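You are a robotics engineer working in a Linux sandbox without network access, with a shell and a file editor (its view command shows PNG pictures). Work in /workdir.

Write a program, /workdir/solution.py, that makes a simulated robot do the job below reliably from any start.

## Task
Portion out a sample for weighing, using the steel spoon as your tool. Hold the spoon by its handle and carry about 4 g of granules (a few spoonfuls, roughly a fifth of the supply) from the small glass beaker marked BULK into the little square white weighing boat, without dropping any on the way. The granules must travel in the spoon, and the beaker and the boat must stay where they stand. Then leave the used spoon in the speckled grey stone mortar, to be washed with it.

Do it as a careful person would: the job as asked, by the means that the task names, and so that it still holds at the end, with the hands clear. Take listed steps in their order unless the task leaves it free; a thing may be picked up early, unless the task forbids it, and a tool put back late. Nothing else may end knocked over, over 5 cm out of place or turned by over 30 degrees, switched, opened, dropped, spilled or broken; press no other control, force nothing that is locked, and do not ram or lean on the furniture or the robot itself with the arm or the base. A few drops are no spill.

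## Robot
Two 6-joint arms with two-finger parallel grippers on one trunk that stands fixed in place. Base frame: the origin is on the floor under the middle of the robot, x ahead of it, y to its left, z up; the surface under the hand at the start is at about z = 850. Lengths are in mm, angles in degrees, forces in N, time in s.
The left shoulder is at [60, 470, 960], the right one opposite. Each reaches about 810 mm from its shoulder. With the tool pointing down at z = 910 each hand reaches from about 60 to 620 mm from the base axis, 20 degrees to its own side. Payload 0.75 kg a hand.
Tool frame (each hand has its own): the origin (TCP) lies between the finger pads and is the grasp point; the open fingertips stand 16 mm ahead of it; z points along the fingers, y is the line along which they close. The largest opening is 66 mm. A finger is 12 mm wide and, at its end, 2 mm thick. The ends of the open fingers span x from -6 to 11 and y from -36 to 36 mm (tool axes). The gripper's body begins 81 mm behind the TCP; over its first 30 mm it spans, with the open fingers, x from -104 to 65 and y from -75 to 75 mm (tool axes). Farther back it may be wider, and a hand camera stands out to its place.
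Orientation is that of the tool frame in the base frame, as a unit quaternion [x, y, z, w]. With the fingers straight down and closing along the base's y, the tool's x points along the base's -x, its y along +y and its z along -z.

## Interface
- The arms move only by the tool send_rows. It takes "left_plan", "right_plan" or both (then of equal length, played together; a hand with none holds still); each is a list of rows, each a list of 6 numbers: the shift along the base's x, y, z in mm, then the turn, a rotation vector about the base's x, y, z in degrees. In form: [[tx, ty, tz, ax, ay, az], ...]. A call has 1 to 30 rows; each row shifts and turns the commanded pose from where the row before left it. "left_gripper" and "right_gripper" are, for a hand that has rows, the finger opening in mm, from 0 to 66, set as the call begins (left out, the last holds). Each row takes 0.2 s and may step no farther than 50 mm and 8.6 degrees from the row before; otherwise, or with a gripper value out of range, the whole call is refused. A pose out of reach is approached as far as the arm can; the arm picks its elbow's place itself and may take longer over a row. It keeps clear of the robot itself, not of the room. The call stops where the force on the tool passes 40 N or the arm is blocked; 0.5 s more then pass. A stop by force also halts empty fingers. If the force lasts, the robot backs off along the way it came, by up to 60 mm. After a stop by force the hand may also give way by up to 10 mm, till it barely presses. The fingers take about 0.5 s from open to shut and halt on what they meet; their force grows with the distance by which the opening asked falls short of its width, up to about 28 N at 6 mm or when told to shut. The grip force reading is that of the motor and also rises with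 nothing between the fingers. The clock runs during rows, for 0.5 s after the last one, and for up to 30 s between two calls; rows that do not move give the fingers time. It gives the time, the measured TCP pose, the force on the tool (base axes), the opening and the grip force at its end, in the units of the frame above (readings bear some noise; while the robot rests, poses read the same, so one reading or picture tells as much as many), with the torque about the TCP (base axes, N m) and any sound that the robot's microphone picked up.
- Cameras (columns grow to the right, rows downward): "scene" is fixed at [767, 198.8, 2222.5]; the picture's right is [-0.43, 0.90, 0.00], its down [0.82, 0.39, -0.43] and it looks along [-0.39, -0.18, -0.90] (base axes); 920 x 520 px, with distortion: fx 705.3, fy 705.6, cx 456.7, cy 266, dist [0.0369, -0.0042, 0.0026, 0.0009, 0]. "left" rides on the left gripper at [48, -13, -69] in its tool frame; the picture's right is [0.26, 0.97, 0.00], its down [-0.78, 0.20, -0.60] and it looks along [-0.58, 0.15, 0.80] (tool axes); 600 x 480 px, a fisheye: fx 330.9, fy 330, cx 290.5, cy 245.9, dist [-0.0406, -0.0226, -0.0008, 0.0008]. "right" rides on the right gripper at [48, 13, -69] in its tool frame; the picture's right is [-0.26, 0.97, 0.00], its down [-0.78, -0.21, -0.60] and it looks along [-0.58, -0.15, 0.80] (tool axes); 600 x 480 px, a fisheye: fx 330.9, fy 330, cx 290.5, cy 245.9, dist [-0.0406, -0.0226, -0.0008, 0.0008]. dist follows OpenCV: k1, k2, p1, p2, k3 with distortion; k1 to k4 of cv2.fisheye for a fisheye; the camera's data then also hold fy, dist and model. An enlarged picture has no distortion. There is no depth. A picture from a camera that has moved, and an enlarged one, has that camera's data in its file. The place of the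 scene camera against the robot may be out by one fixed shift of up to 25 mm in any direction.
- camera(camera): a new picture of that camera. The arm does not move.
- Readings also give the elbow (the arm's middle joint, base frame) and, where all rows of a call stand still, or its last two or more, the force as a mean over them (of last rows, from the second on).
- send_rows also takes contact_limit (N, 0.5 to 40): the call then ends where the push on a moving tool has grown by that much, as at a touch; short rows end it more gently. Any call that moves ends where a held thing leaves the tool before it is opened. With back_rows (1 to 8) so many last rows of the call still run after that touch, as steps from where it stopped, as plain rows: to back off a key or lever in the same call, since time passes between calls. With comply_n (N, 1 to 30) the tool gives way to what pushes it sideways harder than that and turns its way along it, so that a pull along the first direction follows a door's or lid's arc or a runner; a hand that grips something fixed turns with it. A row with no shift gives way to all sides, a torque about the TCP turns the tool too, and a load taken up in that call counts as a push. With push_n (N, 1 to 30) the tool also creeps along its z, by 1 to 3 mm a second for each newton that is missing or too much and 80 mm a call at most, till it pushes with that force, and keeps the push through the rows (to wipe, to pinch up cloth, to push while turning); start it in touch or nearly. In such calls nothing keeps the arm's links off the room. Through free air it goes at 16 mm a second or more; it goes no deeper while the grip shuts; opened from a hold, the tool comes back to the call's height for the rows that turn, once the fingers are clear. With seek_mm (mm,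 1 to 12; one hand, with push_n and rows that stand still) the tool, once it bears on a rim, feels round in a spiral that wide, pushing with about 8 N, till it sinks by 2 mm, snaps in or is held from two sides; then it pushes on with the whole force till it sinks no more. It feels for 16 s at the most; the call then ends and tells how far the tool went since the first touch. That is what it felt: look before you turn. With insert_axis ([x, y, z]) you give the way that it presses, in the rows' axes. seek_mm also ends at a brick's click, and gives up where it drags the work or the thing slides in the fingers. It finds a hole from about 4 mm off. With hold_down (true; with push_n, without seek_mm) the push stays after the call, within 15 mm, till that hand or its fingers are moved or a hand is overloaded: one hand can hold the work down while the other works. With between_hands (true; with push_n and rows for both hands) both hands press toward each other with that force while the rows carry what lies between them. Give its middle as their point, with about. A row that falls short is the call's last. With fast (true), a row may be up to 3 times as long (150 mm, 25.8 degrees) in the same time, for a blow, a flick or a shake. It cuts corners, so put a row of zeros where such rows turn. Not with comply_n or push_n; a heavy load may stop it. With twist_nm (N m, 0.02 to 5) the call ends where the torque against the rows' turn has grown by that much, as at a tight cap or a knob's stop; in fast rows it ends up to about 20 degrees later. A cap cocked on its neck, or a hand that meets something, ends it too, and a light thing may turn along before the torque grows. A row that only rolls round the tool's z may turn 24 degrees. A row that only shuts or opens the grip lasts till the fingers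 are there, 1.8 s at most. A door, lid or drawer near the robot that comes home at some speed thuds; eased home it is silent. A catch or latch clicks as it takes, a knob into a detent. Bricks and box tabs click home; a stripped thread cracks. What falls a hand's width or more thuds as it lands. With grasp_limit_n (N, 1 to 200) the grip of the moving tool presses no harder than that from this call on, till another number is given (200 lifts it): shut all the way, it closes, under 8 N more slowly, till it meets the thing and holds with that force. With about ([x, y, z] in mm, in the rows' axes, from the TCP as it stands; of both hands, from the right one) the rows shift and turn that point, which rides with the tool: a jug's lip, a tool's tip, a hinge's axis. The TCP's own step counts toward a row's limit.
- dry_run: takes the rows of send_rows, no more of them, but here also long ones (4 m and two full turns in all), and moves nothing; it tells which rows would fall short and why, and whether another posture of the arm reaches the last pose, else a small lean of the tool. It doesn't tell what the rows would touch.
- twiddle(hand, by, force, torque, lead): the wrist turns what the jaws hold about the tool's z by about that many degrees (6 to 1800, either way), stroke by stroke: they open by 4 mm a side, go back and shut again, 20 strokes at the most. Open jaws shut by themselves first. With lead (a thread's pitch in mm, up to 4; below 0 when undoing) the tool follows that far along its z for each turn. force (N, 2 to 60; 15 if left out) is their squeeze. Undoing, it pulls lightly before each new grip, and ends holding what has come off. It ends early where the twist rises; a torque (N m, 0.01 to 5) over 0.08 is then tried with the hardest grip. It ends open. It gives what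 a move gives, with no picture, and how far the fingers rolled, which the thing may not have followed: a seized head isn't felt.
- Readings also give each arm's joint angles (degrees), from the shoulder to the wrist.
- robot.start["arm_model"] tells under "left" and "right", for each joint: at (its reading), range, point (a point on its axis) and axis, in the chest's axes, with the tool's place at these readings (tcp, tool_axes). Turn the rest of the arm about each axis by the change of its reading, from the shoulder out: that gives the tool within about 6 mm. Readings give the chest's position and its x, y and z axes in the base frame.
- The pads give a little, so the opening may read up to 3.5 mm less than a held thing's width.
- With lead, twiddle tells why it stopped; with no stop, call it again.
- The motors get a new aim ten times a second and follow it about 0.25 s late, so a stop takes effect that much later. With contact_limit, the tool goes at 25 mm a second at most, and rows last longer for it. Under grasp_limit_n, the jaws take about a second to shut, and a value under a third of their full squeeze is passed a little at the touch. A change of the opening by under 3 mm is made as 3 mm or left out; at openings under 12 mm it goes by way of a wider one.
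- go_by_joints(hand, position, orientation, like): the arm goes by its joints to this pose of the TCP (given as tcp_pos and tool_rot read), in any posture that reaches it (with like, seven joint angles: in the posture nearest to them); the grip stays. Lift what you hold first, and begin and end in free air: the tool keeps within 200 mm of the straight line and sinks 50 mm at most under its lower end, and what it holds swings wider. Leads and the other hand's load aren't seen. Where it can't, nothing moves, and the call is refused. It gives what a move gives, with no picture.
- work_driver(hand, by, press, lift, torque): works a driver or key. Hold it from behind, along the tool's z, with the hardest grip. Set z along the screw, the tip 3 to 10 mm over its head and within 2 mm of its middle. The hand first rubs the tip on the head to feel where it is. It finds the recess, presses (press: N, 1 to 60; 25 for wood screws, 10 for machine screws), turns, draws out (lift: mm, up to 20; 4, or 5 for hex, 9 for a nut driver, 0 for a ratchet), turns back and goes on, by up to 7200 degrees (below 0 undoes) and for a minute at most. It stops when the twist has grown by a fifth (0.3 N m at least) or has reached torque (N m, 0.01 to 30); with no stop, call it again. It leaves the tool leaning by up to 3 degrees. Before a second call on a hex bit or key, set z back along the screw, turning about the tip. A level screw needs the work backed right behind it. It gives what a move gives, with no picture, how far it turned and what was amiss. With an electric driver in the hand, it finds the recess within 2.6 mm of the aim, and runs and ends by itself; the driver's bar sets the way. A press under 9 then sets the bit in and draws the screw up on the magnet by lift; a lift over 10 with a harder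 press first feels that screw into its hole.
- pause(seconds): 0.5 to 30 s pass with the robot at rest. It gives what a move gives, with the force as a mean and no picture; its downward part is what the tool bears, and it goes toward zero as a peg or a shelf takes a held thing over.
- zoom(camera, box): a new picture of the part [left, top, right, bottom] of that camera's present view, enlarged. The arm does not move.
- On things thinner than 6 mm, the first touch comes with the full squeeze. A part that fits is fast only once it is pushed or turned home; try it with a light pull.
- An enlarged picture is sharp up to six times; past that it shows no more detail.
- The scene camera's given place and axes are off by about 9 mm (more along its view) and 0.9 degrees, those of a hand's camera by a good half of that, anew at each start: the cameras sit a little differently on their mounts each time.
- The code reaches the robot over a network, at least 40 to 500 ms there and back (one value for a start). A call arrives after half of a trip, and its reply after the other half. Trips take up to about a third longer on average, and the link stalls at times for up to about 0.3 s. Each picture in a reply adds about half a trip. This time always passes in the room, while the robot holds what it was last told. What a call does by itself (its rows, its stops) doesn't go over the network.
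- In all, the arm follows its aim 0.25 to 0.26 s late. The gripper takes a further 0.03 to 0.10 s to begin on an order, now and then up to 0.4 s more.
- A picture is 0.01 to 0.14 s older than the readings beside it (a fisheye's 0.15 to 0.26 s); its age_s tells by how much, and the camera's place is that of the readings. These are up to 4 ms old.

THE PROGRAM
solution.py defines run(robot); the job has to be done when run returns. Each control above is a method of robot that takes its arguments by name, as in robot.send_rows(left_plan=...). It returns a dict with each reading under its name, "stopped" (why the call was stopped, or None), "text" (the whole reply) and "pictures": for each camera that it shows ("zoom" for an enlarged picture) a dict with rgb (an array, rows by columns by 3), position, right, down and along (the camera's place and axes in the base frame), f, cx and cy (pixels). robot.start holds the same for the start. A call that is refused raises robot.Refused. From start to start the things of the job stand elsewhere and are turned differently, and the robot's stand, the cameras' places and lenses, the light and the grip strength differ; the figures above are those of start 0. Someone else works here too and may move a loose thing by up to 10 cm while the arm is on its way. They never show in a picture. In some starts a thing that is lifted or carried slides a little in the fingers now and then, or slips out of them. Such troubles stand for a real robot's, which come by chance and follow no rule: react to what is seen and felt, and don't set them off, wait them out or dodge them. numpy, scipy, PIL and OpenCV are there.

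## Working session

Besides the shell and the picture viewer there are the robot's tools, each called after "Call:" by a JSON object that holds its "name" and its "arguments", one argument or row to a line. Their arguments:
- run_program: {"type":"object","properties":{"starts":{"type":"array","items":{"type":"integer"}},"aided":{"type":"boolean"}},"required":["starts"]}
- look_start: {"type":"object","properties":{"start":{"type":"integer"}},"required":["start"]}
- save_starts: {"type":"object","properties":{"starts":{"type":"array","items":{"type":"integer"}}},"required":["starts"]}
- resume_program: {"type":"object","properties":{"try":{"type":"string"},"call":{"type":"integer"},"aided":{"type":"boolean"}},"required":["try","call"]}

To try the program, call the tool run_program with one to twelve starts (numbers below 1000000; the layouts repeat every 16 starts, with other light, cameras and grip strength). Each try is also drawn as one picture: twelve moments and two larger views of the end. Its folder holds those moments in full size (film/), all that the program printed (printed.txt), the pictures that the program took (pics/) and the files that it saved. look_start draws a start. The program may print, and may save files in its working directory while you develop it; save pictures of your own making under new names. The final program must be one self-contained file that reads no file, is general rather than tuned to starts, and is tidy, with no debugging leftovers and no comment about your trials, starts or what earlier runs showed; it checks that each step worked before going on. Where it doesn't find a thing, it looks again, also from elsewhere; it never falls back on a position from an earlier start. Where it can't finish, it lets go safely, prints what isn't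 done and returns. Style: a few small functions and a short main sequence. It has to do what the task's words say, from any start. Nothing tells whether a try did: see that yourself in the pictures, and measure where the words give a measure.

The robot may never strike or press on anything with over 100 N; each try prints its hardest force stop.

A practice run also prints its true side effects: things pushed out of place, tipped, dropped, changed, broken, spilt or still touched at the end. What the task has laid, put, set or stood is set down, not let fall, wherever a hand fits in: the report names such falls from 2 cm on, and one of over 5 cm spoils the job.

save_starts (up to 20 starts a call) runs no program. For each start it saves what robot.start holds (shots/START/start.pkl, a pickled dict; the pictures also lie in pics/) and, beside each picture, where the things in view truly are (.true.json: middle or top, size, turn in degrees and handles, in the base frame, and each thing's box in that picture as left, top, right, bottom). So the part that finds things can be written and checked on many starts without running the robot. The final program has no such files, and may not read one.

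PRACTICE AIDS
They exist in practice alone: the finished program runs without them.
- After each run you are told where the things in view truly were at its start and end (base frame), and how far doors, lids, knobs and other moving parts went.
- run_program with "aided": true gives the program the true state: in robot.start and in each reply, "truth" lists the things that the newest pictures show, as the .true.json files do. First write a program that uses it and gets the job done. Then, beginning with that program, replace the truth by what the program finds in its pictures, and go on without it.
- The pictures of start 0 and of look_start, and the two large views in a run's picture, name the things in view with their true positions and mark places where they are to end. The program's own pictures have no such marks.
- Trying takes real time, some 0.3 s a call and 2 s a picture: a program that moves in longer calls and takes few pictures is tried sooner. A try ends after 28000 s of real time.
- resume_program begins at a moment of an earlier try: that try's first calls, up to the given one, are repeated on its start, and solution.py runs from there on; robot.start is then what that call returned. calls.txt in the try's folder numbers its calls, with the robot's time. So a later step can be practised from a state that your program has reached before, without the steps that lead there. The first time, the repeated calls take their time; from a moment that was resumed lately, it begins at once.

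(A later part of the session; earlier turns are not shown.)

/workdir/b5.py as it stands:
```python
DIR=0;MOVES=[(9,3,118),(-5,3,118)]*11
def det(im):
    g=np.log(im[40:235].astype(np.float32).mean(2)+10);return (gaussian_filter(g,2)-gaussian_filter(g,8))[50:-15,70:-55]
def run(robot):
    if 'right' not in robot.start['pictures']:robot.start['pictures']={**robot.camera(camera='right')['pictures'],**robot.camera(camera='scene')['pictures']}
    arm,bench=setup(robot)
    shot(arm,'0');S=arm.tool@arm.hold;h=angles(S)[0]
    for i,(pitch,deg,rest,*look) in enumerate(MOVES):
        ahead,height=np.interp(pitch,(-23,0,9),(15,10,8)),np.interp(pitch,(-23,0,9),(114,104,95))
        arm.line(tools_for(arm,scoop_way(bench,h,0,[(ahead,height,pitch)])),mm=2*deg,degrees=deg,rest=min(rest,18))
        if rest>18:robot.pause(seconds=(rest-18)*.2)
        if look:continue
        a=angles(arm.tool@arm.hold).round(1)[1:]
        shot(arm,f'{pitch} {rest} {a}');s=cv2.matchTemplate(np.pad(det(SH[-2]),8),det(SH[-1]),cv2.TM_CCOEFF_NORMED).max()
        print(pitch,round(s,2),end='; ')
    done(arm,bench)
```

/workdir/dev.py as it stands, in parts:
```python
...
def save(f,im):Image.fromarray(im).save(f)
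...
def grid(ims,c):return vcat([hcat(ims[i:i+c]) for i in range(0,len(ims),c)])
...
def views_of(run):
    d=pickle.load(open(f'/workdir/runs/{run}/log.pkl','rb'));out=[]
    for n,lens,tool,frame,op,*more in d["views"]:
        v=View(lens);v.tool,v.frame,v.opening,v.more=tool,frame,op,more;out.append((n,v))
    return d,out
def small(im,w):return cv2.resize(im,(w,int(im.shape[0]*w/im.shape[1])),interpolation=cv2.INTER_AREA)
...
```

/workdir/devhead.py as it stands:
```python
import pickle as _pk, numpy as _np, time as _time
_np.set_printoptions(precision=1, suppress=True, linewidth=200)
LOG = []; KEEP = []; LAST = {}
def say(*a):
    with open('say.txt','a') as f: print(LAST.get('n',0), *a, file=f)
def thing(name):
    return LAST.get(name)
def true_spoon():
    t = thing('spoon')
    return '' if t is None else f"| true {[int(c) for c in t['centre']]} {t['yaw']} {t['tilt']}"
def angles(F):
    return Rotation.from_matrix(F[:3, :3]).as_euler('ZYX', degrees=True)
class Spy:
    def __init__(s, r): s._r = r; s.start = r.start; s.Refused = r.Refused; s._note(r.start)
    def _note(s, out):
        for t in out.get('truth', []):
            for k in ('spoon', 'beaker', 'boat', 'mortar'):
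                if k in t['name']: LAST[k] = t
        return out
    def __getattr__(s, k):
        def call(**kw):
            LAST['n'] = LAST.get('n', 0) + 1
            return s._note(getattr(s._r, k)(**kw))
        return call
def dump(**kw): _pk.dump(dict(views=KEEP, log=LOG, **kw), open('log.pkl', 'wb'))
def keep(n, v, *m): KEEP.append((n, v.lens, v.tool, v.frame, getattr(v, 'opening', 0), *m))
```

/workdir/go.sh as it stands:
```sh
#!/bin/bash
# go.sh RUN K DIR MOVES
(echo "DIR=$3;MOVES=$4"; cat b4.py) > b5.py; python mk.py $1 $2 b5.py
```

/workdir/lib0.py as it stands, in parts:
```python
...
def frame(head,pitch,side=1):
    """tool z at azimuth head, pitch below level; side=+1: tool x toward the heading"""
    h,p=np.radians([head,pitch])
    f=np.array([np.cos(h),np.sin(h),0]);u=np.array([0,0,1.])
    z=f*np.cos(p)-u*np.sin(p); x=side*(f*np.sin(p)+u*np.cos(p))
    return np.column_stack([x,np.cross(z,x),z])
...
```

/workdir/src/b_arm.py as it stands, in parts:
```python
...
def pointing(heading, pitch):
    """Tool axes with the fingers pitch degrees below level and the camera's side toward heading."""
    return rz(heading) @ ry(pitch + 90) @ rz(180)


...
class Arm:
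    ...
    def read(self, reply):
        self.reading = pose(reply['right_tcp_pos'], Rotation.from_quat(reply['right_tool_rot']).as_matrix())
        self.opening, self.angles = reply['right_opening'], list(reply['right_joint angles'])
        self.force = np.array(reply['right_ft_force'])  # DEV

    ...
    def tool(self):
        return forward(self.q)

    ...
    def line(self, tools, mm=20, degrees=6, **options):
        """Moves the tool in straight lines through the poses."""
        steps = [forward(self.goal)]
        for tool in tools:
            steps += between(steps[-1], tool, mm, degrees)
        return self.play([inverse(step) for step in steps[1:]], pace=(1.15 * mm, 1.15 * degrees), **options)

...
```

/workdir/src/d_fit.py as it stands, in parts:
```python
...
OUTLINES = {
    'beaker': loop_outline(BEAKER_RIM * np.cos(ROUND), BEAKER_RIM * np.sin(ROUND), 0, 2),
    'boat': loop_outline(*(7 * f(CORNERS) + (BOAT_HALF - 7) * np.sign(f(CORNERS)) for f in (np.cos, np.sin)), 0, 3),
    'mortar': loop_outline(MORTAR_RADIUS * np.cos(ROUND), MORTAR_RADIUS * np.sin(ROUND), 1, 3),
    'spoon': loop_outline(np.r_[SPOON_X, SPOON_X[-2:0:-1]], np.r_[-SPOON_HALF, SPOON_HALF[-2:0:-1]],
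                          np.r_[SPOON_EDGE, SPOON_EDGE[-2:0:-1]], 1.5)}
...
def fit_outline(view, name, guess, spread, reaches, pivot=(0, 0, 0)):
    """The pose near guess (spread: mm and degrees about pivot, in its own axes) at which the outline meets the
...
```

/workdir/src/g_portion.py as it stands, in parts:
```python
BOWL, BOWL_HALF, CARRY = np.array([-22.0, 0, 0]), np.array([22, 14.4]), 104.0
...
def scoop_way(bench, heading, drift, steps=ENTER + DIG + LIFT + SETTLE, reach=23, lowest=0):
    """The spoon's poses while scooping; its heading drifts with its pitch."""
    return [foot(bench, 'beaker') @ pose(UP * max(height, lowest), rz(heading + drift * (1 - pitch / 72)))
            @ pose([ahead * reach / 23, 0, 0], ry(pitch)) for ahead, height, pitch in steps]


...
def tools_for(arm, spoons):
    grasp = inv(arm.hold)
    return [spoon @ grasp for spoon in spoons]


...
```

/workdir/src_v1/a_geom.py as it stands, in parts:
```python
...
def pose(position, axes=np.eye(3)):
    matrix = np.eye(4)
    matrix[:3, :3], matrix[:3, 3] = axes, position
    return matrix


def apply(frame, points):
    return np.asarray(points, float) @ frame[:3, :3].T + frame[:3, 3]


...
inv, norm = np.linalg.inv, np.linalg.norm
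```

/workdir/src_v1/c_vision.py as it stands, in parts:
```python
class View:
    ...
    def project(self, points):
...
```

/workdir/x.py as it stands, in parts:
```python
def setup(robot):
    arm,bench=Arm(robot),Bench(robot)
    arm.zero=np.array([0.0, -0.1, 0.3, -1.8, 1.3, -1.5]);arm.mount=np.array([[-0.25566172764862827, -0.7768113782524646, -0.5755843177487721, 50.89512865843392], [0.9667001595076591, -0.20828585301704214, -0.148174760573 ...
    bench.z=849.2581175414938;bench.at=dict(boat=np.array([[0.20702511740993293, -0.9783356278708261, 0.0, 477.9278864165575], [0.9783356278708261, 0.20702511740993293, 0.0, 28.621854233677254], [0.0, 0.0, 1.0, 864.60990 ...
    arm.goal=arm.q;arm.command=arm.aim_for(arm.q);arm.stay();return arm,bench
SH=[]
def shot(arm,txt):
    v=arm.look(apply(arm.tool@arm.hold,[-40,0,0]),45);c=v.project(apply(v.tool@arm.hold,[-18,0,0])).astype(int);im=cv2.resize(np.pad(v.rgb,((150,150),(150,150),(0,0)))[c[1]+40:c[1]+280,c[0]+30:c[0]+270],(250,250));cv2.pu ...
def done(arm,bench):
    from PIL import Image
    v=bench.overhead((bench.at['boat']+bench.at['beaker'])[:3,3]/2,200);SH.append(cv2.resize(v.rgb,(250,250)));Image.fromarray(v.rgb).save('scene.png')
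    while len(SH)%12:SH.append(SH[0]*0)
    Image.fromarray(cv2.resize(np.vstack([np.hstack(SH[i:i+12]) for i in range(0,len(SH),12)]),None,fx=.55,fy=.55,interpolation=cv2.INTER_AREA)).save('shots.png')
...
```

Call:
{"name": "resume_program", "arguments": {
  "try": "059_start143",
  "call": 198
}}

```text
start 143: the program ran to its end; ended at 984 s after 71 calls; force stops 0; side effects: scoop is still touched; picture: runs/070_start143/film.png
truly, at the start (base frame, mm): sampling spoon middle [351.0, -250.0, 857.0], turned -100.0 degrees; beaker middle [365.0, -127.0, 886.0], turned 75.0 degrees; weighing boat middle [481.0, 36.0, 858.0], turned 80.0 degrees; mortar middle [374.0, 175.0, 895.0], turned 99.0 degrees; granulate jar cap middle [598.0, -450.0, 927.0], turned -96.0 degrees
truly, at the end (base frame, mm): sampling spoon middle [374.0, -189.0, 942.0], turned 101.0 degrees; beaker middle [365.0, -127.0, 886.0], turned 75.0 degrees; weighing boat middle [481.0, 35.0, 858.0], turned 79.0 degrees; mortar middle [374.0, 175.0, 895.0], turned 99.0 degrees; bench towel middle [421.0, 748.0, 851.0], its own corners [[300.0, 899.0, 852.0], [308.0, 601.0, 852.0], [532.0, 602.0, 851.0], [523.0, 899.0, 851.0]], 100% lying open; blister pouch middle [628.0, 570.0, 854.0], turned -96.0 degrees; blister pouch middle [628.0, 680.0, 854.0], turned -91.0 degrees
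9 0.58; -5 0.09; 9 0.14; -5 0.1; 9 0.31; -5 0.8; 9 0.8; -5 0.81; 9 0.85; -5 0.85; 9 0.87; -5 0.71; 9 0.92; -5 0.92; 9 0.92; -5 0.92; 9 0.91; -5 0.91; 9 0.9; -5 0.91; 9 0.92; -5 0.91;
```

View /workdir/runs/070_start143/shots.png

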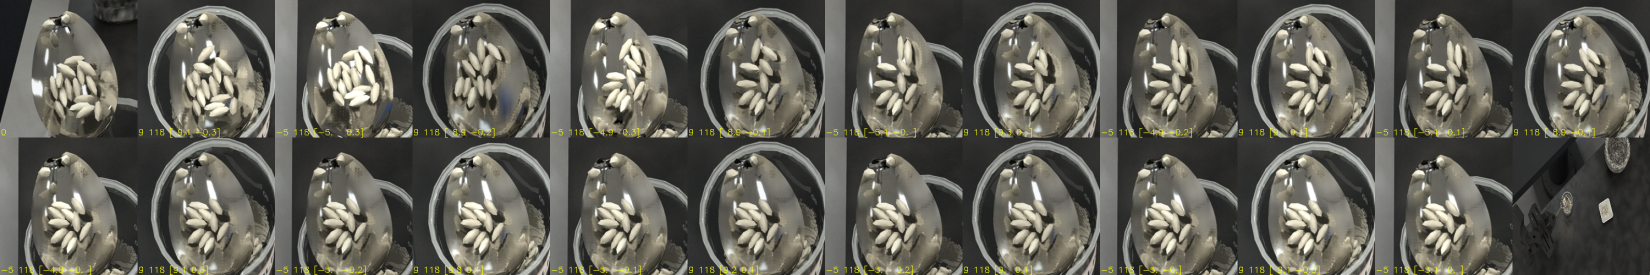

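```bash
cd /workdir; ls -ld --time-style=full-iso runs/06[0-9]_* runs/070* | awk '{print $7,$9}' | cut -c1-8,19-; for r in 046 047 048 049 050 051 052; do python rep.py $r 2>/dev/null | sed -E 's/push \[[^]]*\]//; s/ over.*stops/ stops/' | cut -c1-130; done; grep -h "for steps, rest" runs/0[345]*/solution.py | uniq -c
```

```text
07:58:00 runs/060_start143
08:05:54 runs/061_start143
08:10:06 runs/062_start143
08:12:40 runs/063_start143
08:14:44 runs/064_start143
08:19:38 runs/065_start143
08:21:58 runs/066_start143
08:24:28 runs/067_start143
08:46:48 runs/068_start143
08:59:40 runs/069_start143
09:24:51 runs/070_start143
046_start127 g ['1.2', '1.92', '2.72', '3.42', '4.05']  stops 0 strays 0
046_start128 g ['0.91', '1.76', '2.39', '3.54', '3.53', '3.89']  stops 0 strays 0
046_start129 g ['1.98', '2.56', '3.32', '3.96']  stops 0 strays 0
046_start130 g ['1.7', '2.74', '3.5', '4.1']  stops 0 strays 1
046_start131 g ['1.54', '2.11', '2.99', '3.36', '3.76']  stops 0 strays 0
046_start132 g ['1.34', '2.85', '3.32', '3.9']  stops 0 strays 0
046_start136 g ['1.9', '1.88', '2.85', '3.39', '3.65', '3.95']  stops 0 strays 0
046_start137 g ['1.59', '2.39', '3.14', '3.55', '3.64', '3.83']  stops 0 strays 0
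049_start129 g ['1.51', '2.25', '2.27', '2.21', '2.28', '2.21']  stops 0 strays 0 138:0.34[-1.4  0.3 -1.   0.4  0.  -4.5]
049_start130 g ['2.14', '2.09', '2.73', '3.32', '4.14']  stops 1 strays 0 107:0.73[  0.6   0.   -0.3   0.  -10.3  -0.2]
049_start131 g ['1.44', '1.46', '2.54', '3.14', '3.95']  stops 0 strays 0
050_start128 g ['1.1', '2.08', '2.97', '3.67', '4.1']  stops 0 strays 0 52:0.6[-2.8  0.  -2.8  2.6  5.1 10.6] 76:0.84[ 2.9  0.2  2
050_start130 g ['1.44', '2.53', '3.32', '4.03']  stops 0 strays 0
050_start136 g ['1.12', '1.98', '3.39', '3.52', '4.14']  stops 0 strays 0 78:0.97[-1.  -0.2 -1.4 -1.9 -0.1 -8.8]
050_start137 g ['0.95', '1.71', '2.44', '3.06', '3.04', '3.58', '3.98']  stops 0 strays 0
051_start1 g ['1.88', '3.05', '3.4', '3.85']  stops 0 strays 1 116:0.24[-0.7  0.6 -0.7  0.4 14.9 11.7] 138:0.85[ -1.6  -0.7  -1.2 
051_start4 g ['1.42', '2.54', '2.56', '3.44', '3.78']  stops 0 strays 0
052_start7 g ['1.46', '2.69', '3.38', '4.03']  stops 0 strays 0
052_start10 g ['2.01', '3.37', '4.55']  stops 0 strays 0
052_start16 g ['0.85', '1.84', '2.3', '3.02', '3.46', '3.75']  stops 0 strays 0
052_start38 g ['1.41', '2.64', '4.09']  stops 1 strays 0 128:0.7[-5.   0.  -3.7 -0.8 -3.3 -0.7] 142:0.72[ 5.4  0.2  2.5  1.2 -1.1 
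052_start103 g ['0.84', '1.7', '2.33', '2.74', '3.24', '3.75']  stops 0 strays 0
052_start130 g ['1.77', '2.63', '3.45', '3.77']  stops 0 strays 1
     35     for steps, rest in ((SETTLE[:2], 3), (SETTLE[2:3], 18), (SETTLE[3:], 8)):
```

```bash
cd /workdir && cat > b4.py <<'E'
def det(im):
    g=np.log(im[40:235].astype(np.float32).mean(2)+10);return (gaussian_filter(g,2)-gaussian_filter(g,8))[50:-15,70:-55]
def run(robot):
    if 'right' not in robot.start['pictures']:robot.start['pictures']={**robot.camera(camera='right')['pictures'],**robot.camera(camera='scene')['pictures']}
    arm,bench=setup(robot)
    shot(arm,'0');S=arm.tool@arm.hold;h=angles(S)[0]
    W=lambda steps:tools_for(arm,scoop_way(bench,h,0,steps))
    for i,(bobs,rest) in enumerate(MOVES):
        pitch=(9,-5)[i%2]
        arm.line(W([(8,97,pitch)]+[(8,108,pitch),(8,97,pitch)]*bobs),mm=6,degrees=3)
        if rest:robot.pause(seconds=rest)
        shot(arm,f'{pitch} {bobs} {rest}');s=cv2.matchTemplate(np.pad(det(SH[-2]),8),det(SH[-1]),cv2.TM_CCOEFF_NORMED).max()
        print(round(s,2),'>',bobs,rest,end='; ')
    done(arm,bench)
E
./go.sh 059_start143 3 0 "[(18,0)]*4+[(6,r) for r in (1,1,2,2,3,3,4,4,6,6,10,10)]+[(0,0)]"
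```

```text
(no output)
```

Call:
{"name": "resume_program", "arguments": {
  "try": "059_start143",
  "call": 198
}}

```text
start 143: the program ran to its end; ended at 785 s after 90 calls; force stops 0; side effects: scoop is still touched; picture: runs/071_start143/film.png
truly, at the start (base frame, mm): sampling spoon middle [351.0, -250.0, 857.0], turned -100.0 degrees; beaker middle [365.0, -127.0, 886.0], turned 75.0 degrees; weighing boat middle [481.0, 36.0, 858.0], turned 80.0 degrees; mortar middle [374.0, 175.0, 895.0], turned 99.0 degrees; granulate jar cap middle [598.0, -450.0, 927.0], turned -96.0 degrees
truly, at the end (base frame, mm): sampling spoon middle [375.0, -193.0, 947.0], turned 101.0 degrees; beaker middle [365.0, -127.0, 886.0], turned 75.0 degrees; weighing boat middle [481.0, 35.0, 858.0], turned 79.0 degrees; mortar middle [374.0, 175.0, 895.0], turned 99.0 degrees; bench towel middle [421.0, 748.0, 851.0], its own corners [[300.0, 899.0, 852.0], [308.0, 601.0, 852.0], [532.0, 602.0, 851.0], [523.0, 899.0, 851.0]], 100% lying open; blister pouch middle [628.0, 570.0, 854.0], turned -96.0 degrees; blister pouch middle [628.0, 680.0, 854.0], turned -91.0 degrees
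0.65 > 18 0; 0.85 > 18 0; 0.85 > 18 0; 0.88 > 18 0; 0.88 > 6 1; 0.92 > 6 1; 0.92 > 6 2; 0.91 > 6 2; 0.9 > 6 3; 0.91 > 6 3; 0.92 > 6 4; 0.92 > 6 4; 0.92 > 6 6; 0.92 > 6 6; 0.91 > 6 10; 0.91 > 6 10; 0.88 > 0 0;
```

View /workdir/runs/071_start143/shots.png

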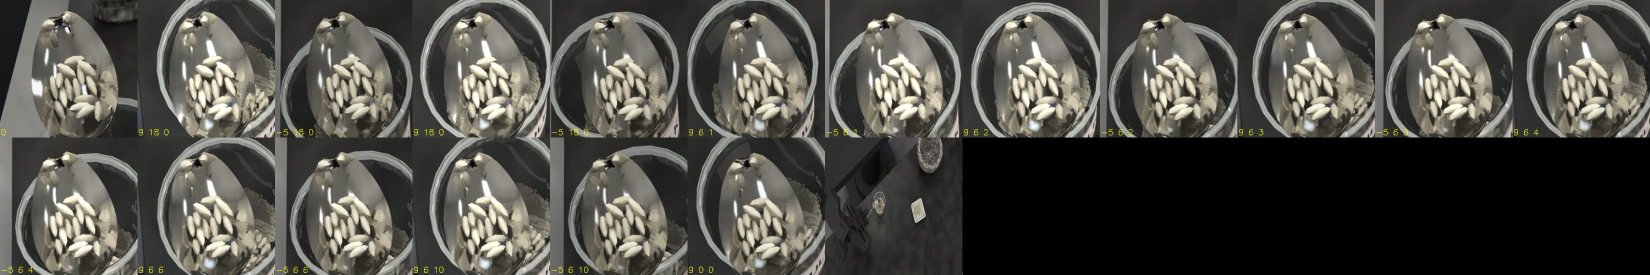

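```bash
cd /workdir && python yl.py 046 050 052; python yl.py 059; grep -E "misses|pushed|grams|plan|calib" runs/059_start146/say.txt | cut -c1-150 | head -50; grep held runs/059_start146/say.txt | sed -n '1p;8p;16p;24p;32p' | cut -c1-150
```

```text
66
0 14 yield [0.84 0.86 1.5  1.96 2.01] push [-0.4  -0.11  1.3   3.27  3.8 ] reach 22.0
1 14 yield [-0.02  0.57  0.86  1.32  1.51] push [-0.8  -0.26  1.6   2.87  4.5 ] reach 21.6
2 14 yield [0.46 0.52 0.76 1.12 1.45] push [-0.8  -0.17  0.75  2.4   9.4 ] reach 21.2
3 12 yield [0.32 0.37 0.59 0.72 1.15] push [-2.6  -0.65  0.75  2.05  3.1 ] reach 21.2
4 7 yield [-0.01  0.05  0.4   0.55  0.63] push [-0.7   0.02  1.3   2.04  2.4 ] reach 21.8
5 5 yield [0.19 0.23 0.3  0.45 0.51] push [-0.1   0.06  0.4   1.4   1.6 ] reach 22.3
miss mean [ 0.73  0.21 -0.19 -0.33 -0.25  0.38  0.13  0.03 -0.24  0.05 -0.22  0.13 -0.32 -0.06 -0.28]
miss sd [0.91 0.98 1.35 0.81 0.94 1.37 0.54 0.79 0.96 0.66 0.7  1.03 0.76 0.85 0.89]
[ 1.28 -0.07  0.05 -0.02 -0.   -0.01 -0.01  0.07 -0.03 -0.12 -0.1   0.05 -0.06  0.03 -0.08 -0.05  0.12  0.04 -0.05] 0.17914456162475415 0.34496290856267964
-9 0 11 0.67 0.3
0 0.7 9 0.61 0.2
0.7 1.5 15 0.64 0.28
1.5 2.5 12 0.52 0.33
2.5 9 4 1.22 0.24
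49
0 8 yield [0.57 0.63 1.31 1.83 1.9 ] push [-1.4  -0.84  0.45  1.92  2.9 ] reach 21.8
1 8 yield [0.88 0.91 1.02 1.34 1.81] push [-2.1  -0.77  0.95  2.22  2.5 ] reach 22.1
2 8 yield [-0.01  0.33  0.74  1.    1.17] push [-0.3  -0.02  0.4   1.65  2.  ] reach 22.2
3 7 yield [0.04 0.1  0.51 0.9  1.01] push [-0.7  -0.64  0.8   1.9   2.2 ] reach 22.3
4 5 yield [0.26 0.32 0.58 0.75 0.78] push [-0.6  -0.36  0.6   2.06  2.5 ] reach 22.8
5 3 yield [0.1  0.12 0.2  0.67 0.79] push [0.9  0.92 1.   2.92 3.4 ] reach 22.3
6 2 yield [0.15 0.15 0.15 0.15 0.15] push [0.9  1.02 1.5  1.98 2.1 ] reach 21.6
7 2 yield [0.11 0.13 0.2  0.27 0.29] push [0.9  0.91 0.95 0.99 1.  ] reach 21.4
miss mean [ 0.79  0.05  0.38 -0.2  -0.21  0.21 -0.07 -0.05 -0.23  0.2  -0.11 -0.06 -0.01  0.53 -0.88]
miss sd [0.89 1.14 1.51 0.78 0.75 1.04 0.56 0.64 0.6  0.44 0.62 0.86 0.77 1.38 1.51]
[ 0.61 -0.1   0.08  0.01 -0.08  0.05  0.02  0.15  0.01 -0.03 -0.11 -0.04  0.05  0.22  0.   -0.07 -0.06 -0.01 -0.04] 0.2749772670036418 0.4253427774004563
-9 0 8 0.63 0.34
0 0.7 8 0.74 0.38
0.7 1.5 16 0.33 0.34
1.5 2.5 8 0.72 0.51
2.5 9 1 0.79 0.0
22 calibration 18 [ 0.   0.   0.1 -1.9  0.  -0.7] [ 3.4 -0.1 -5.1] [ 246.6 -158.   920.9] [391.1  -5.8 864.4] 0.8
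29 grams 0.0 [0. 0. 0.] reach 21.8
56 plan (110, 0) (110, 0, 80, -90) [15.9 16.4 16.7] 50 82
67 misses [ 1.7  0.2 -0.4] [0.  0.4 0.1] [-0.1 -0.1  0.3] [ 0.3 -0.4 -0.8] [-0.5  0.3 -0.9]
71 pushed 1.5 expected 0.0
88 grams 1.3 [-7.   1.9  0. ] reach 21.7
89 plan (110, 0) (110, 0, 80, -90) [15.9 16.4 16.7] 50 82
100 misses [ 2.2  1.6 -0.3] [-0.2  0.3  0.8] [-0.2  0.8 -0.9] [ 0.2 -1.5 -0.3] [-0.3 -0.1 -0.7]
104 pushed 0.7 expected 2.46
121 grams 2.3 [-4.6  2.1  0. ] reach 21.9
122 plan (110, 0) (110, 0, 80, -90) [16.  16.2 16.8] 52 86
134 misses [1.2 0.7 0.3] [-0.8 -0.2  0.1] [-0.6 -0.7  0. ] [-0.5  0.9 -0.4] [ 0.3  0.7 -2. ]
138 pushed 1.1 expected 3.2
155 grams 2.29 [-4.   1.1  0. ] reach 21.9
156 plan (110, 0) (110, 0, 80, -90) [16.  16.2 16.8] 52 86
168 misses [ 1.2 -1.9  2.4] [ 0.4 -1.7  1.2] [ 0.2 -0.8  0.2] [-0.2  0.3  0.2] [-0.3  1.8 -1.8]
172 pushed 1.7 expected 2.28
189 grams 2.66 [-4.1  1.3  0. ] reach 21.7
190 plan (110, 0) (110, 0, 80, -90) [16.1 16.  16.8] 52 77
204 misses [-0.9  0.8  1.3] [-0.5  0.8  0.5] [-0.8  0.4 -0.8] [ 0.1 -0.5 -0.1] [ 1.   2.1 -2.4]
209 pushed 2.5 expected 3.0
226 grams 2.92 [-4.2 -0.1  0. ] reach 21.1
227 plan (110, 0) (110, 0, 80, -90) [16.1 16.  16.8] 53 77
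240 misses [1.3 1.5 0.6] [-1.2 -0.1 -0.5] [0.1 0.3 0.6] [-0.  -0.1 -0.9] [-0.5  1.5 -2.9]
244 pushed 1.0 expected 3.15
261 grams 3.12 [-3.8  0.3  0. ] reach 21.2
262 plan (110, 0) (110, 0, 80, -90) [16.2 15.9 16.8] 53 76
274 misses [0.9 0.2 1. ] [-0.2 -1.5  0. ] [-0.2 -0.9 -0.1] [ 0.3  0.3 -0.2] [ 1.7  2.2 -3. ]
278 pushed 0.9 expected 3.3
295 grams 3.27 [-3.3  0.7  0. ] reach 21.3
296 plan (110, 0) (100, 0, 80, -90) [16.2 16.4 16.8] 54 74
308 misses [ 1.9  0.8 -0.5] [-1.9 -1.8  2.3] [-0.4  0.3 -0.4] [ 0.9 -0.1 -1.6] [ 0.8  2.5 -3.3]
312 pushed 1.0 expected 3.41
328 grams 3.38 [-3.5  0.7  0. ] reach 21.4
329 plan (110, 0) (100, 0, 80, -90) [16.2 16.4 16.8] 53 74
342 misses [ 1.3  0.3 -0.7] [-1.3 -1.4  1.1] [-0.  -0.2  0.2] [-0.8  0.8 -1.3] [ 0.9  3.3 -3.4]
346 pushed 0.8 expected 3.47
363 grams 3.31 [-3.4  0.8  0. ] reach 21.6
364 plan (110, 0) (100, 0, 80, -90) [16.2 16.4 16.8] 52 79
376 misses [ 2.5 -0.6  1.1] [ 0.2 -0.8  2.9] [-0.1 -1.2 -0. ] [ 0.3  0.4 -0.8] [ 0.7  0.6 -3.8]
380 pushed 0.8 expected 3.24
397 grams 3.36 [-3.4  0.9  0. ] reach 21.8
398 plan (110, 0) (100, 0, 80, -90) [16.2 16.4 16.8] 51 79
412 misses [ 1.8  0.8 -0.1] [-0.5  0.3  0. ] [-0.   0.7 -0.2] [ 0.4  0.8 -0.5] [ 1.8  1.9 -3.2]
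416 pushed 1.3 expected 3.4
433 grams 3.43 [-3.5  0.7  0. ] reach 21.8
434 plan (110, 0) (100, 0, 80, -90) [16.2 16.4 16.7] 51 80
448 misses [1.1 0.6 1.7] [-0.5 -1.3  0.5] [-1.   0.1 -0.4] [-0.3  1.  -2.1] [ 1.1  3.3 -3.4]
452 pushed 1.0 expected 3.5
470 grams 3.63 [-3.2  0.3  0. ] reach 21.8
56 held 1 0.88 open 6.1 pinch [ 0.4  0.9 13.9] [-1.4 -0.3 -6.6] mid [ 328.8 -300.3  913.9] [-125.7   -0.4  -13.8] 
125 held 0 0.71 open 5.9 pinch [-0.4  1.1 14. ] [-1.3  0.8 -4.1] mid [ 261.7 -206.7  949.8] [109.9  -0.   -0.4] 
227 held 0 0.94 open 6.1 pinch [-1.5  1.  14.3] [-0.7  1.8  0.1] mid [325.  -21.6 950.6] [74.6 13.5  0.1] 
315 held 0 0.8 open 6.1 pinch [-2.6  1.  14.6] [-0.6  2.6  0.6] mid [404.1 -62.4 951.8] [100.4   0.5   1.6] 
401 held 0 0.61 open 6.1 pinch [-4.1  1.1 14.7] [-0.4  3.9  0.1] mid [ 258.2 -199.2  947.9] [109.5   0.1  -0.6] 
```

```bash
cd /workdir && cat > t18.py <<'E'
exec(open('dev.py').read())
ims=[]
for r in sys.argv[1:]:
    d,V=views_of(r);H=[v for i,(n,v) in enumerate(V) if n=='held' and V[i-1][0]=='count']
    h0=inv(H[0].tool)@H[0].more[0]
    for v in [H[0],H[len(H)//2],H[-1]]:
        im=v.rgb.copy()
        for F,c in ((v.tool@h0,(255,0,0)),(v.more[0],(0,255,0))):
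            for p in v.project(apply(F,OUTLINES['spoon'][0])):cv2.circle(im,tuple((p*16).astype(int)),16,c,-1,16,4)
        ims.append(im[:,130:470])
save('v/a.png',grid(ims,6))
E
python t18.py 059_start146 059_start141
```

```text
(no output)
```

View /workdir/v/a.png

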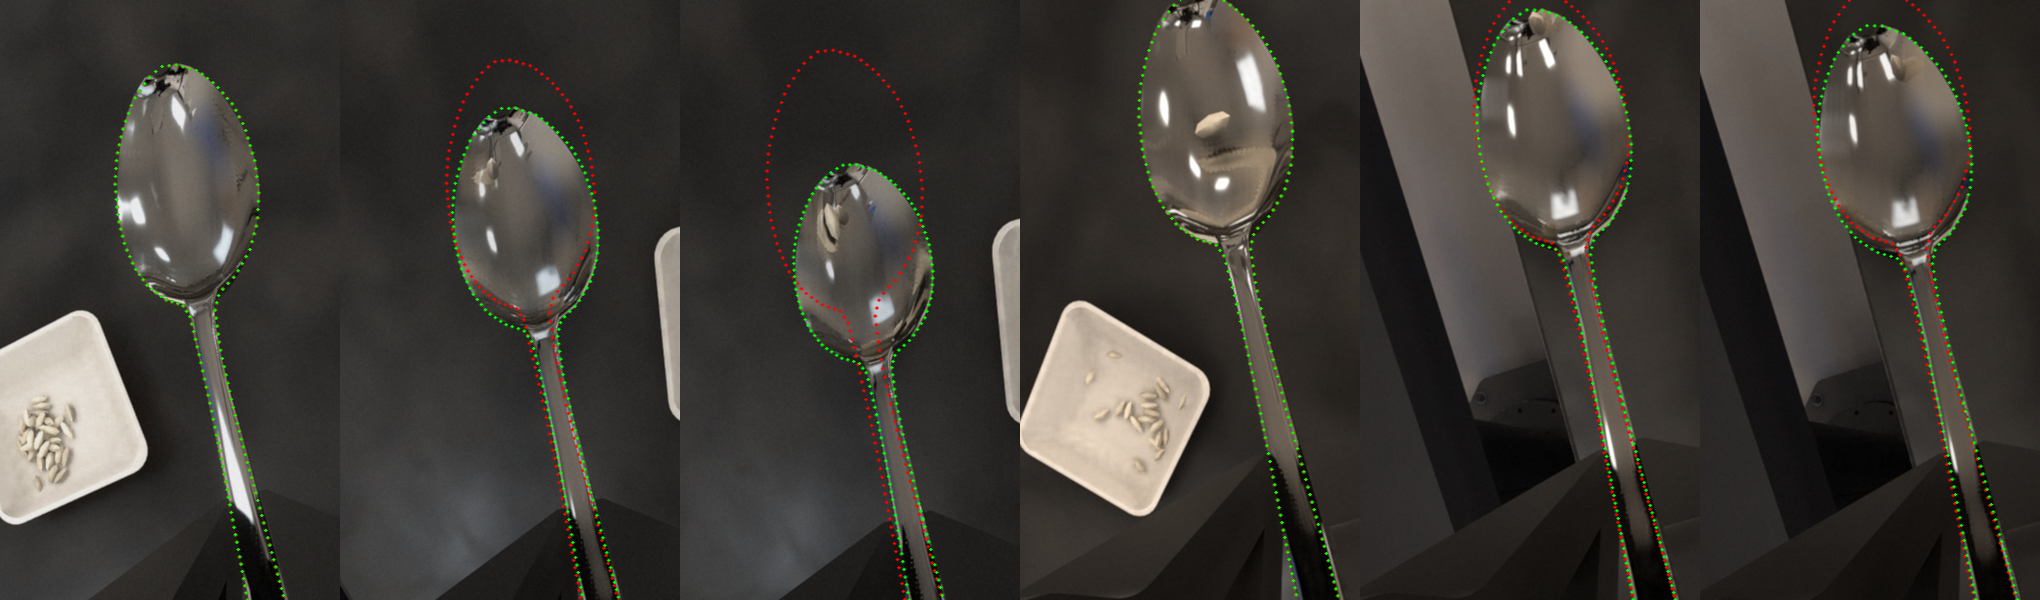

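```bash
cd /workdir && grep held runs/059_start146/say.txt | awk 'NR%4==1' | cut -c1-90; grep held runs/059_start141/say.txt | awk 'NR%4==1' | cut -c1-90; grep -l "| true" runs/0[45]*/say.txt | tr '\n' ' '; python - <<'E'
import glob,re,numpy as np
np.set_printoptions(precision=1,suppress=True,linewidth=200)
for f in sorted(glob.glob('runs/0[2345]*/say.txt')):
    L=[l for l in open(f) if ' held ' in l and '| true' in l]
    if len(L)<12:continue
    out=[]
    for l in L:
        n=[float(x) for x in re.findall(r'-?\d+\.?\d*',l[l.index('pinch'):])]
        if len(n)>=17 and abs(n[10])<3:out.append([n[0],n[2],n[4],*(np.array(n[6:9])-n[12:15]),n[10],n[16]])
    out=np.array(out)
    if len(out)>8:print(f[5:-8],len(out),out[:3].mean(0),'->',out[-3:].mean(0))
E
```

```text
56 held 1 0.88 open 6.1 pinch [ 0.4  0.9 13.9] [-1.4 -0.3 -6.6] mid [ 328.8 -300.3  913.9]
92 held 0 0.71 open 6.1 pinch [ 0.1  1.  13.8] [-1.6  0.1 -5.9] mid [ 264.  -208.3  952.8]
141 held 0 0.77 open 6.1 pinch [-0.6  1.  14.1] [-1.3  0.7 -4.1] mid [415.9 -61.8 950. ] [
190 held 0 0.92 open 6.1 pinch [-1.2  1.  14.2] [-0.9  1.3 -1.3] mid [324.7 -20.9 952.4] [
230 held 0 0.65 open 6.1 pinch [-1.7  1.  14.3] [-0.8  1.7 -1.2] mid [ 260.9 -204.6  948.4
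281 held 0 0.78 open 6.1 pinch [-2.1  1.  14.4] [-0.6  2.1  0.1] mid [415.1 -58.4 951.5] [
329 held 0 0.96 open 6.1 pinch [-3.   1.1 14.4] [-0.4  2.9  1.1] mid [326.4 -22.8 949.4] [
367 held 0 0.61 open 6.1 pinch [-3.8  1.  14.5] [-0.5  3.4  0.2] mid [ 256.9 -202.1  948.1
419 held 0 0.81 open 6.1 pinch [-4.2  1.1 14.8] [-0.4  4.2 -0.4] mid [405.9 -63.4 951.3] [
464 held 0 0.79 open 6.1 pinch [-4.9  1.  14.8] [-0.3  5.4 -0. ] mid [406.2 -64.  957.9] [
506 held 0 0.95 open 5.9 pinch [-5.8  1.  15. ] [-0.2  6.6  0.8] mid [324.6 -24.5 947.2] [
71 held 1 0.97 open 6.2 pinch [ 2.4  1.  14.4] [-0.3 -1.5 -0.8] mid [ 399.5 -373.6  915.5]
111 held 0 0.64 open 6.2 pinch [ 2.5  1.2 14.1] [-0.6 -1.  -0.1] mid [ 417.2 -268.8  948.4
164 held 0 0.73 open 6.1 pinch [ 2.4  1.2 13.6] [-0.6 -0.5  1.9] mid [379.3 -36.2 952. ] [
213 held 0 0.84 open 6.1 pinch [ 2.1  1.3 13.6] [-0.3  0.1  2.7] mid [280.6 -16.3 957.5] [
249 held 0 0.61 open 6.1 pinch [ 1.6  1.2 14. ] [-0.3  0.2  3.1] mid [ 412.6 -260.4  949.1
300 held 0 0.71 open 6.1 pinch [ 1.2  1.2 14.3] [-0.   0.2  4.7] mid [381.9 -39.4 952.5] [
351 held 0 0.84 open 6.2 pinch [ 0.9  1.3 14.3] [0.5 1.1 4.8] mid [279.9 -16.4 955.2] [91.
runs/049_start129/say.txt runs/049_start130/say.txt runs/049_start131/say.txt runs/050_start128/say.txt runs/050_start130/say.txt runs/050_start136/say.txt runs/050_start137/say.txt runs/051_start1/say.txt runs/051_start10/say.txt runs/051_start4/say.txt runs/051_start7/say.txt runs/052_start10/say.txt runs/052_start103/say.txt runs/052_start130/say.txt runs/052_start16/say.txt runs/052_start38/say.txt runs/052_start7/say.txt 030_start111 18 [ 1.2 12.9 -0.9 -5.2 -4.5 -1.4 -0.2  3. ] -> [-1.3 13.   0.6 -2.4 -3.2 -1.  -0.3  2.3]
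031_start105 13 [ 0.4 13.2 -0.9  0.3 -2.1  1.2 -0.2  3. ] -> [-0.2 13.9  0.6  1.3 -1.8  1.8  0.3  2.3]
031_start16 14 [-1.  13.2 -1.4 -7.9 13.9 -1.7 -1.   2.7] -> [ -0.8  10.6   0.9 -10.1  14.1  -0.9   0.4   2.3]
031_start18 10 [-5.3 12.1 -6.2  2.7 -3.8 -1.9 -0.6  0.7] -> [-2.2 14.6 -1.   4.6 -1.6 -1.7 -0.5  1. ]
049_start130 10 [ 0.  14.1 -0.8  2.9 -2.9 -0.8  0.   3. ] -> [-0.2 11.5 -8.8  3.7 -2.2  0.5  0.2  3. ]
049_start131 10 [-1.3 11.3 -0.2 -1.6  5.9 -1.3  0.1  1.3] -> [-1.9 10.4  1.1 -1.9  5.9 -0.4  0.5  1.3]
050_start128 10 [-1.5 12.3  0.3 -7.6 13.7 -0.5  0.   1.3] -> [ -1.1  12.3   1.6 -11.   16.9  -0.4   0.2   1. ]
050_start130 9 [-0.2 13.7 -0.8  2.9 -2.9 -1.7  0.2  2.3] -> [-2.  14.   0.2  4.  -1.4 -1.7  0.2  1. ]
050_start136 12 [ 0.1 10.7  0.   1.   0.3  0.2 -0.1  1.7] -> [-0.4  8.5  2.3  1.4 -1.1  2.7 -0.   2.7]
050_start137 15 [-0.5 12.4 -1.4 -0.2 -2.6 -0.1 -0.6  3.3] -> [-1.3 12.9  0.2  0.7 -1.9  0.7 -0.4  2.3]
051_start1 13 [ 1.3 12.1 -0.8 11.4 -6.8  2.6 -0.1  2.7] -> [-1.7  9.3 -2.2 13.  -5.1  3.2 -0.5  2. ]
051_start4 16 [  1.5  12.4  -0.2 -10.4   5.4  -2.9  -0.1   1.7] -> [  0.3  12.3   0.9 -10.4   6.9  -2.7   0.3   2.7]
052_start103 13 [ 1.6 12.7 -0.4 -6.5  0.2 -1.3  0.   2.7] -> [ 0.6 13.6  0.3 -7.9  1.  -1.2 -0.   2. ]
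052_start130 9 [ 0.3 13.2 -1.1  2.8 -2.7 -1.1 -0.2  1.7] -> [-1.  13.1 -0.1  4.  -1.9 -0.5 -0.   1.7]
052_start16 14 [-0.6 12.9 -1.1 -9.4 15.  -1.8 -0.4  1.3] -> [ -0.4  12.    0.4 -10.3  16.1  -0.7   0.1   1.3]
052_start7 9 [-3.4 11.7 -0.2 -4.4 -0.2 -0.2  0.   1.7] -> [-4.5 12.8 -0.5 -5.8  1.  -0.9 -0.3  1.7]
```

```bash
cd /workdir && cat > t19.py <<'E'
exec(open('dev.py').read())
rows=[]
for r in sys.argv[1:]:
    d,V=views_of(r);H=[v for i,(n,v) in enumerate(V) if n=='beaker' and V[i-1][0]=='held' and V[i-2][0]=='beaker']
    rows+=[small(v.rgb,250) for v in H]
    while len(rows)%7:rows.append(rows[0]*0)
save('v/a.png',grid(rows,7))
E
python t19.py 059_start146 052_start103 059_start140
```

```text
(no output)
```

View /workdir/v/a.png

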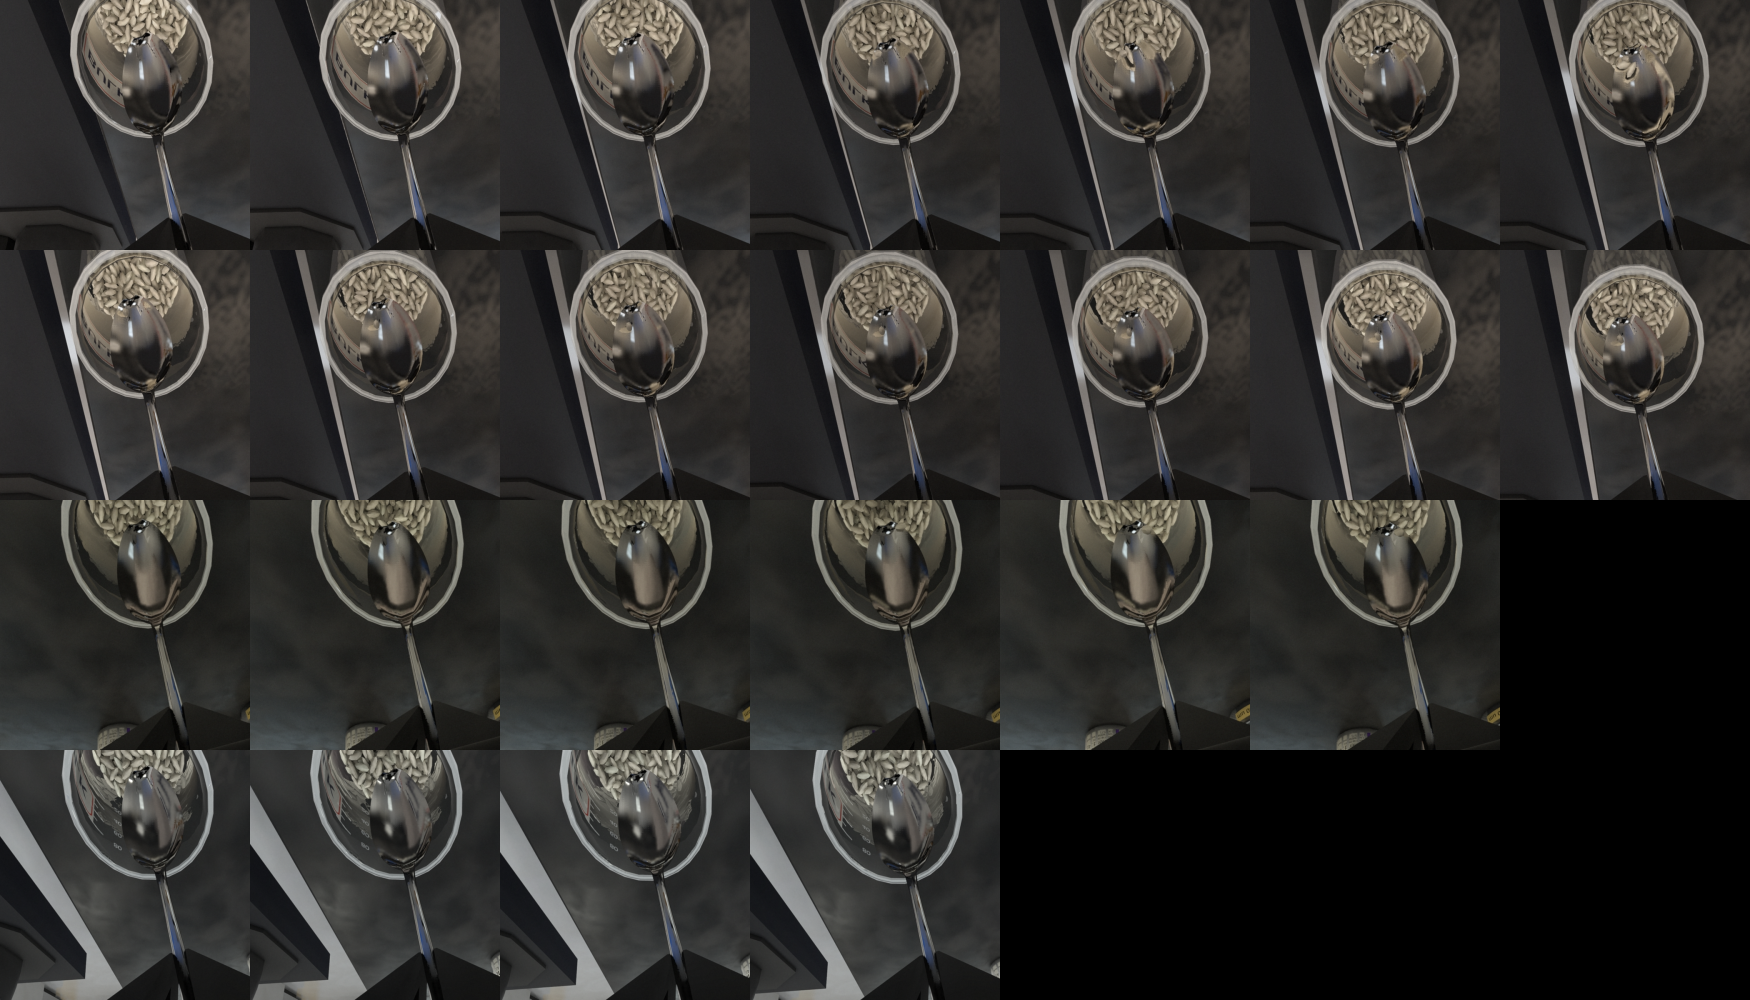

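```bash
cd /workdir && cat > t20.py <<'E'
exec(open('dev.py').read())
np.set_printoptions(precision=1)
for p in sys.argv[1:]:
  for r in sorted(glob.glob(f'runs/{p}*')):
    d,V=views_of(r[5:]);H=[v for i,(n,v) in enumerate(V) if n=='held' and V[i-1][0] in('count','lying')];out=[]
    for v in H:
        S=v.more[0];F,sh=fit_outline(v,'spoon',S,[30,3,30,30,30,5],(1.5,0.8,.6,.5),BOWL)
        e=norm(apply(F,[-10,0,0])-v.frame[:3,3])-norm(apply(S,[-10,0,0])-v.frame[:3,3])
        h=inv(v.tool)@F;out.append([e,angles(pose([0,0,0],pointing(0,54))@h)[1],angles(pose([0,0,0],pointing(0,54))@inv(v.tool)@S)[1],sh])
    out=np.array(out);print(r[5:],'e',out[:,0],'dip free',out[:,1],'tracked',out[[0,-1],2])
E
python t20.py 059 052
```

```text
059_start140 e [0.1 0.1 0.2 0.1 0. ] dip free [-1.3 -0.3 -0.1  0.2  0.7] tracked [-0.5  0.8]
059_start141 e [-0.5 -0.5 -0.2 -0.3 -0.   0.4 -0.3 -0.1 -0.2] dip free [-1.  -0.4 -0.6  0.   0.   0.1  0.9  1.   1.4] tracked [-1.5  1.1]
059_start142 e [-0.4 -0.2  0.1  0.2] dip free [ 1.2  1.3  0.2 -0. ] tracked [-0.   0.5]
059_start143 e [-0.7 -0.2 -0.   0.   0.6  0.5  0.1 -1. ] dip free [ 0.8  0.1  0.3  0.8  1.1  1.6 -0.7 -0.9] tracked [-0.8 -1.8]
059_start144 e [-0.8 -0.7 -0.5 -0.4  0.2  0.2] dip free [0.2 1.2 1.8 2.4 0.7 1.1] tracked [-0.9  1.4]
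059_start145 e [-0.3 -0.3  0.8 -0.8  0.7  0.7] dip free [-1.6 -0.3 -1.1  0.3 -1.1 -2. ] tracked [-0.3 -0.6]
059_start146 e [0.4 0.3 0.6 0.5 0.5 0.1 0.2 0.4 0.3 0.2 0.2 0.5 0.2 0.2 0.4] dip free [-1.1 -0.3 -0.1  0.2  0.8  1.6  1.8  2.2  2.7  2.9  3.8  3.9  5.3  6.5  8.4] tracked [-0.3  8.8]
059_start147 e [-0.4  0.4  0.4  0.4  0.3] dip free [-1.2 -1.3 -1.9 -1.9 -1.9] tracked [-0.5 -1.2]
052_start10 e [ 0.2  0.1  0.5 -0. ] dip free [-1.  -0.6 -0.   1.3] tracked [0.4 1. ]
052_start103 e [-1.3  0.4  0.4  0.3  1.1  0.2  0.3] dip free [ 1.3 -0.6 -0.5 -0.3 -1.1  0.   0.2] tracked [-0.3  0.5]
052_start130 e [ 0.4  0.1 -0.2  0.2  0.2] dip free [-1.6 -0.9 -0.4 -0.2  0.2] tracked [-1.1  0.3]
052_start16 e [-1.1 -0.2 -0.1  0.1 -0.1  0.2  0.1] dip free [-0.3 -0.4 -0.2 -0.4  1.  -0.2 -0.1] tracked [-0.9  0.4]
052_start38 e [-0.8 -0.2 -0.1  0. ] dip free [-0.7 -0.4  0.  -5.3] tracked [-0.7 -5.1]
052_start7 e [-0.8  0.3  0.4  0.4  0.1] dip free [ 0.6 -0.8 -0.4 -0.9 -0.3] tracked [ 0.  -0.2]
```

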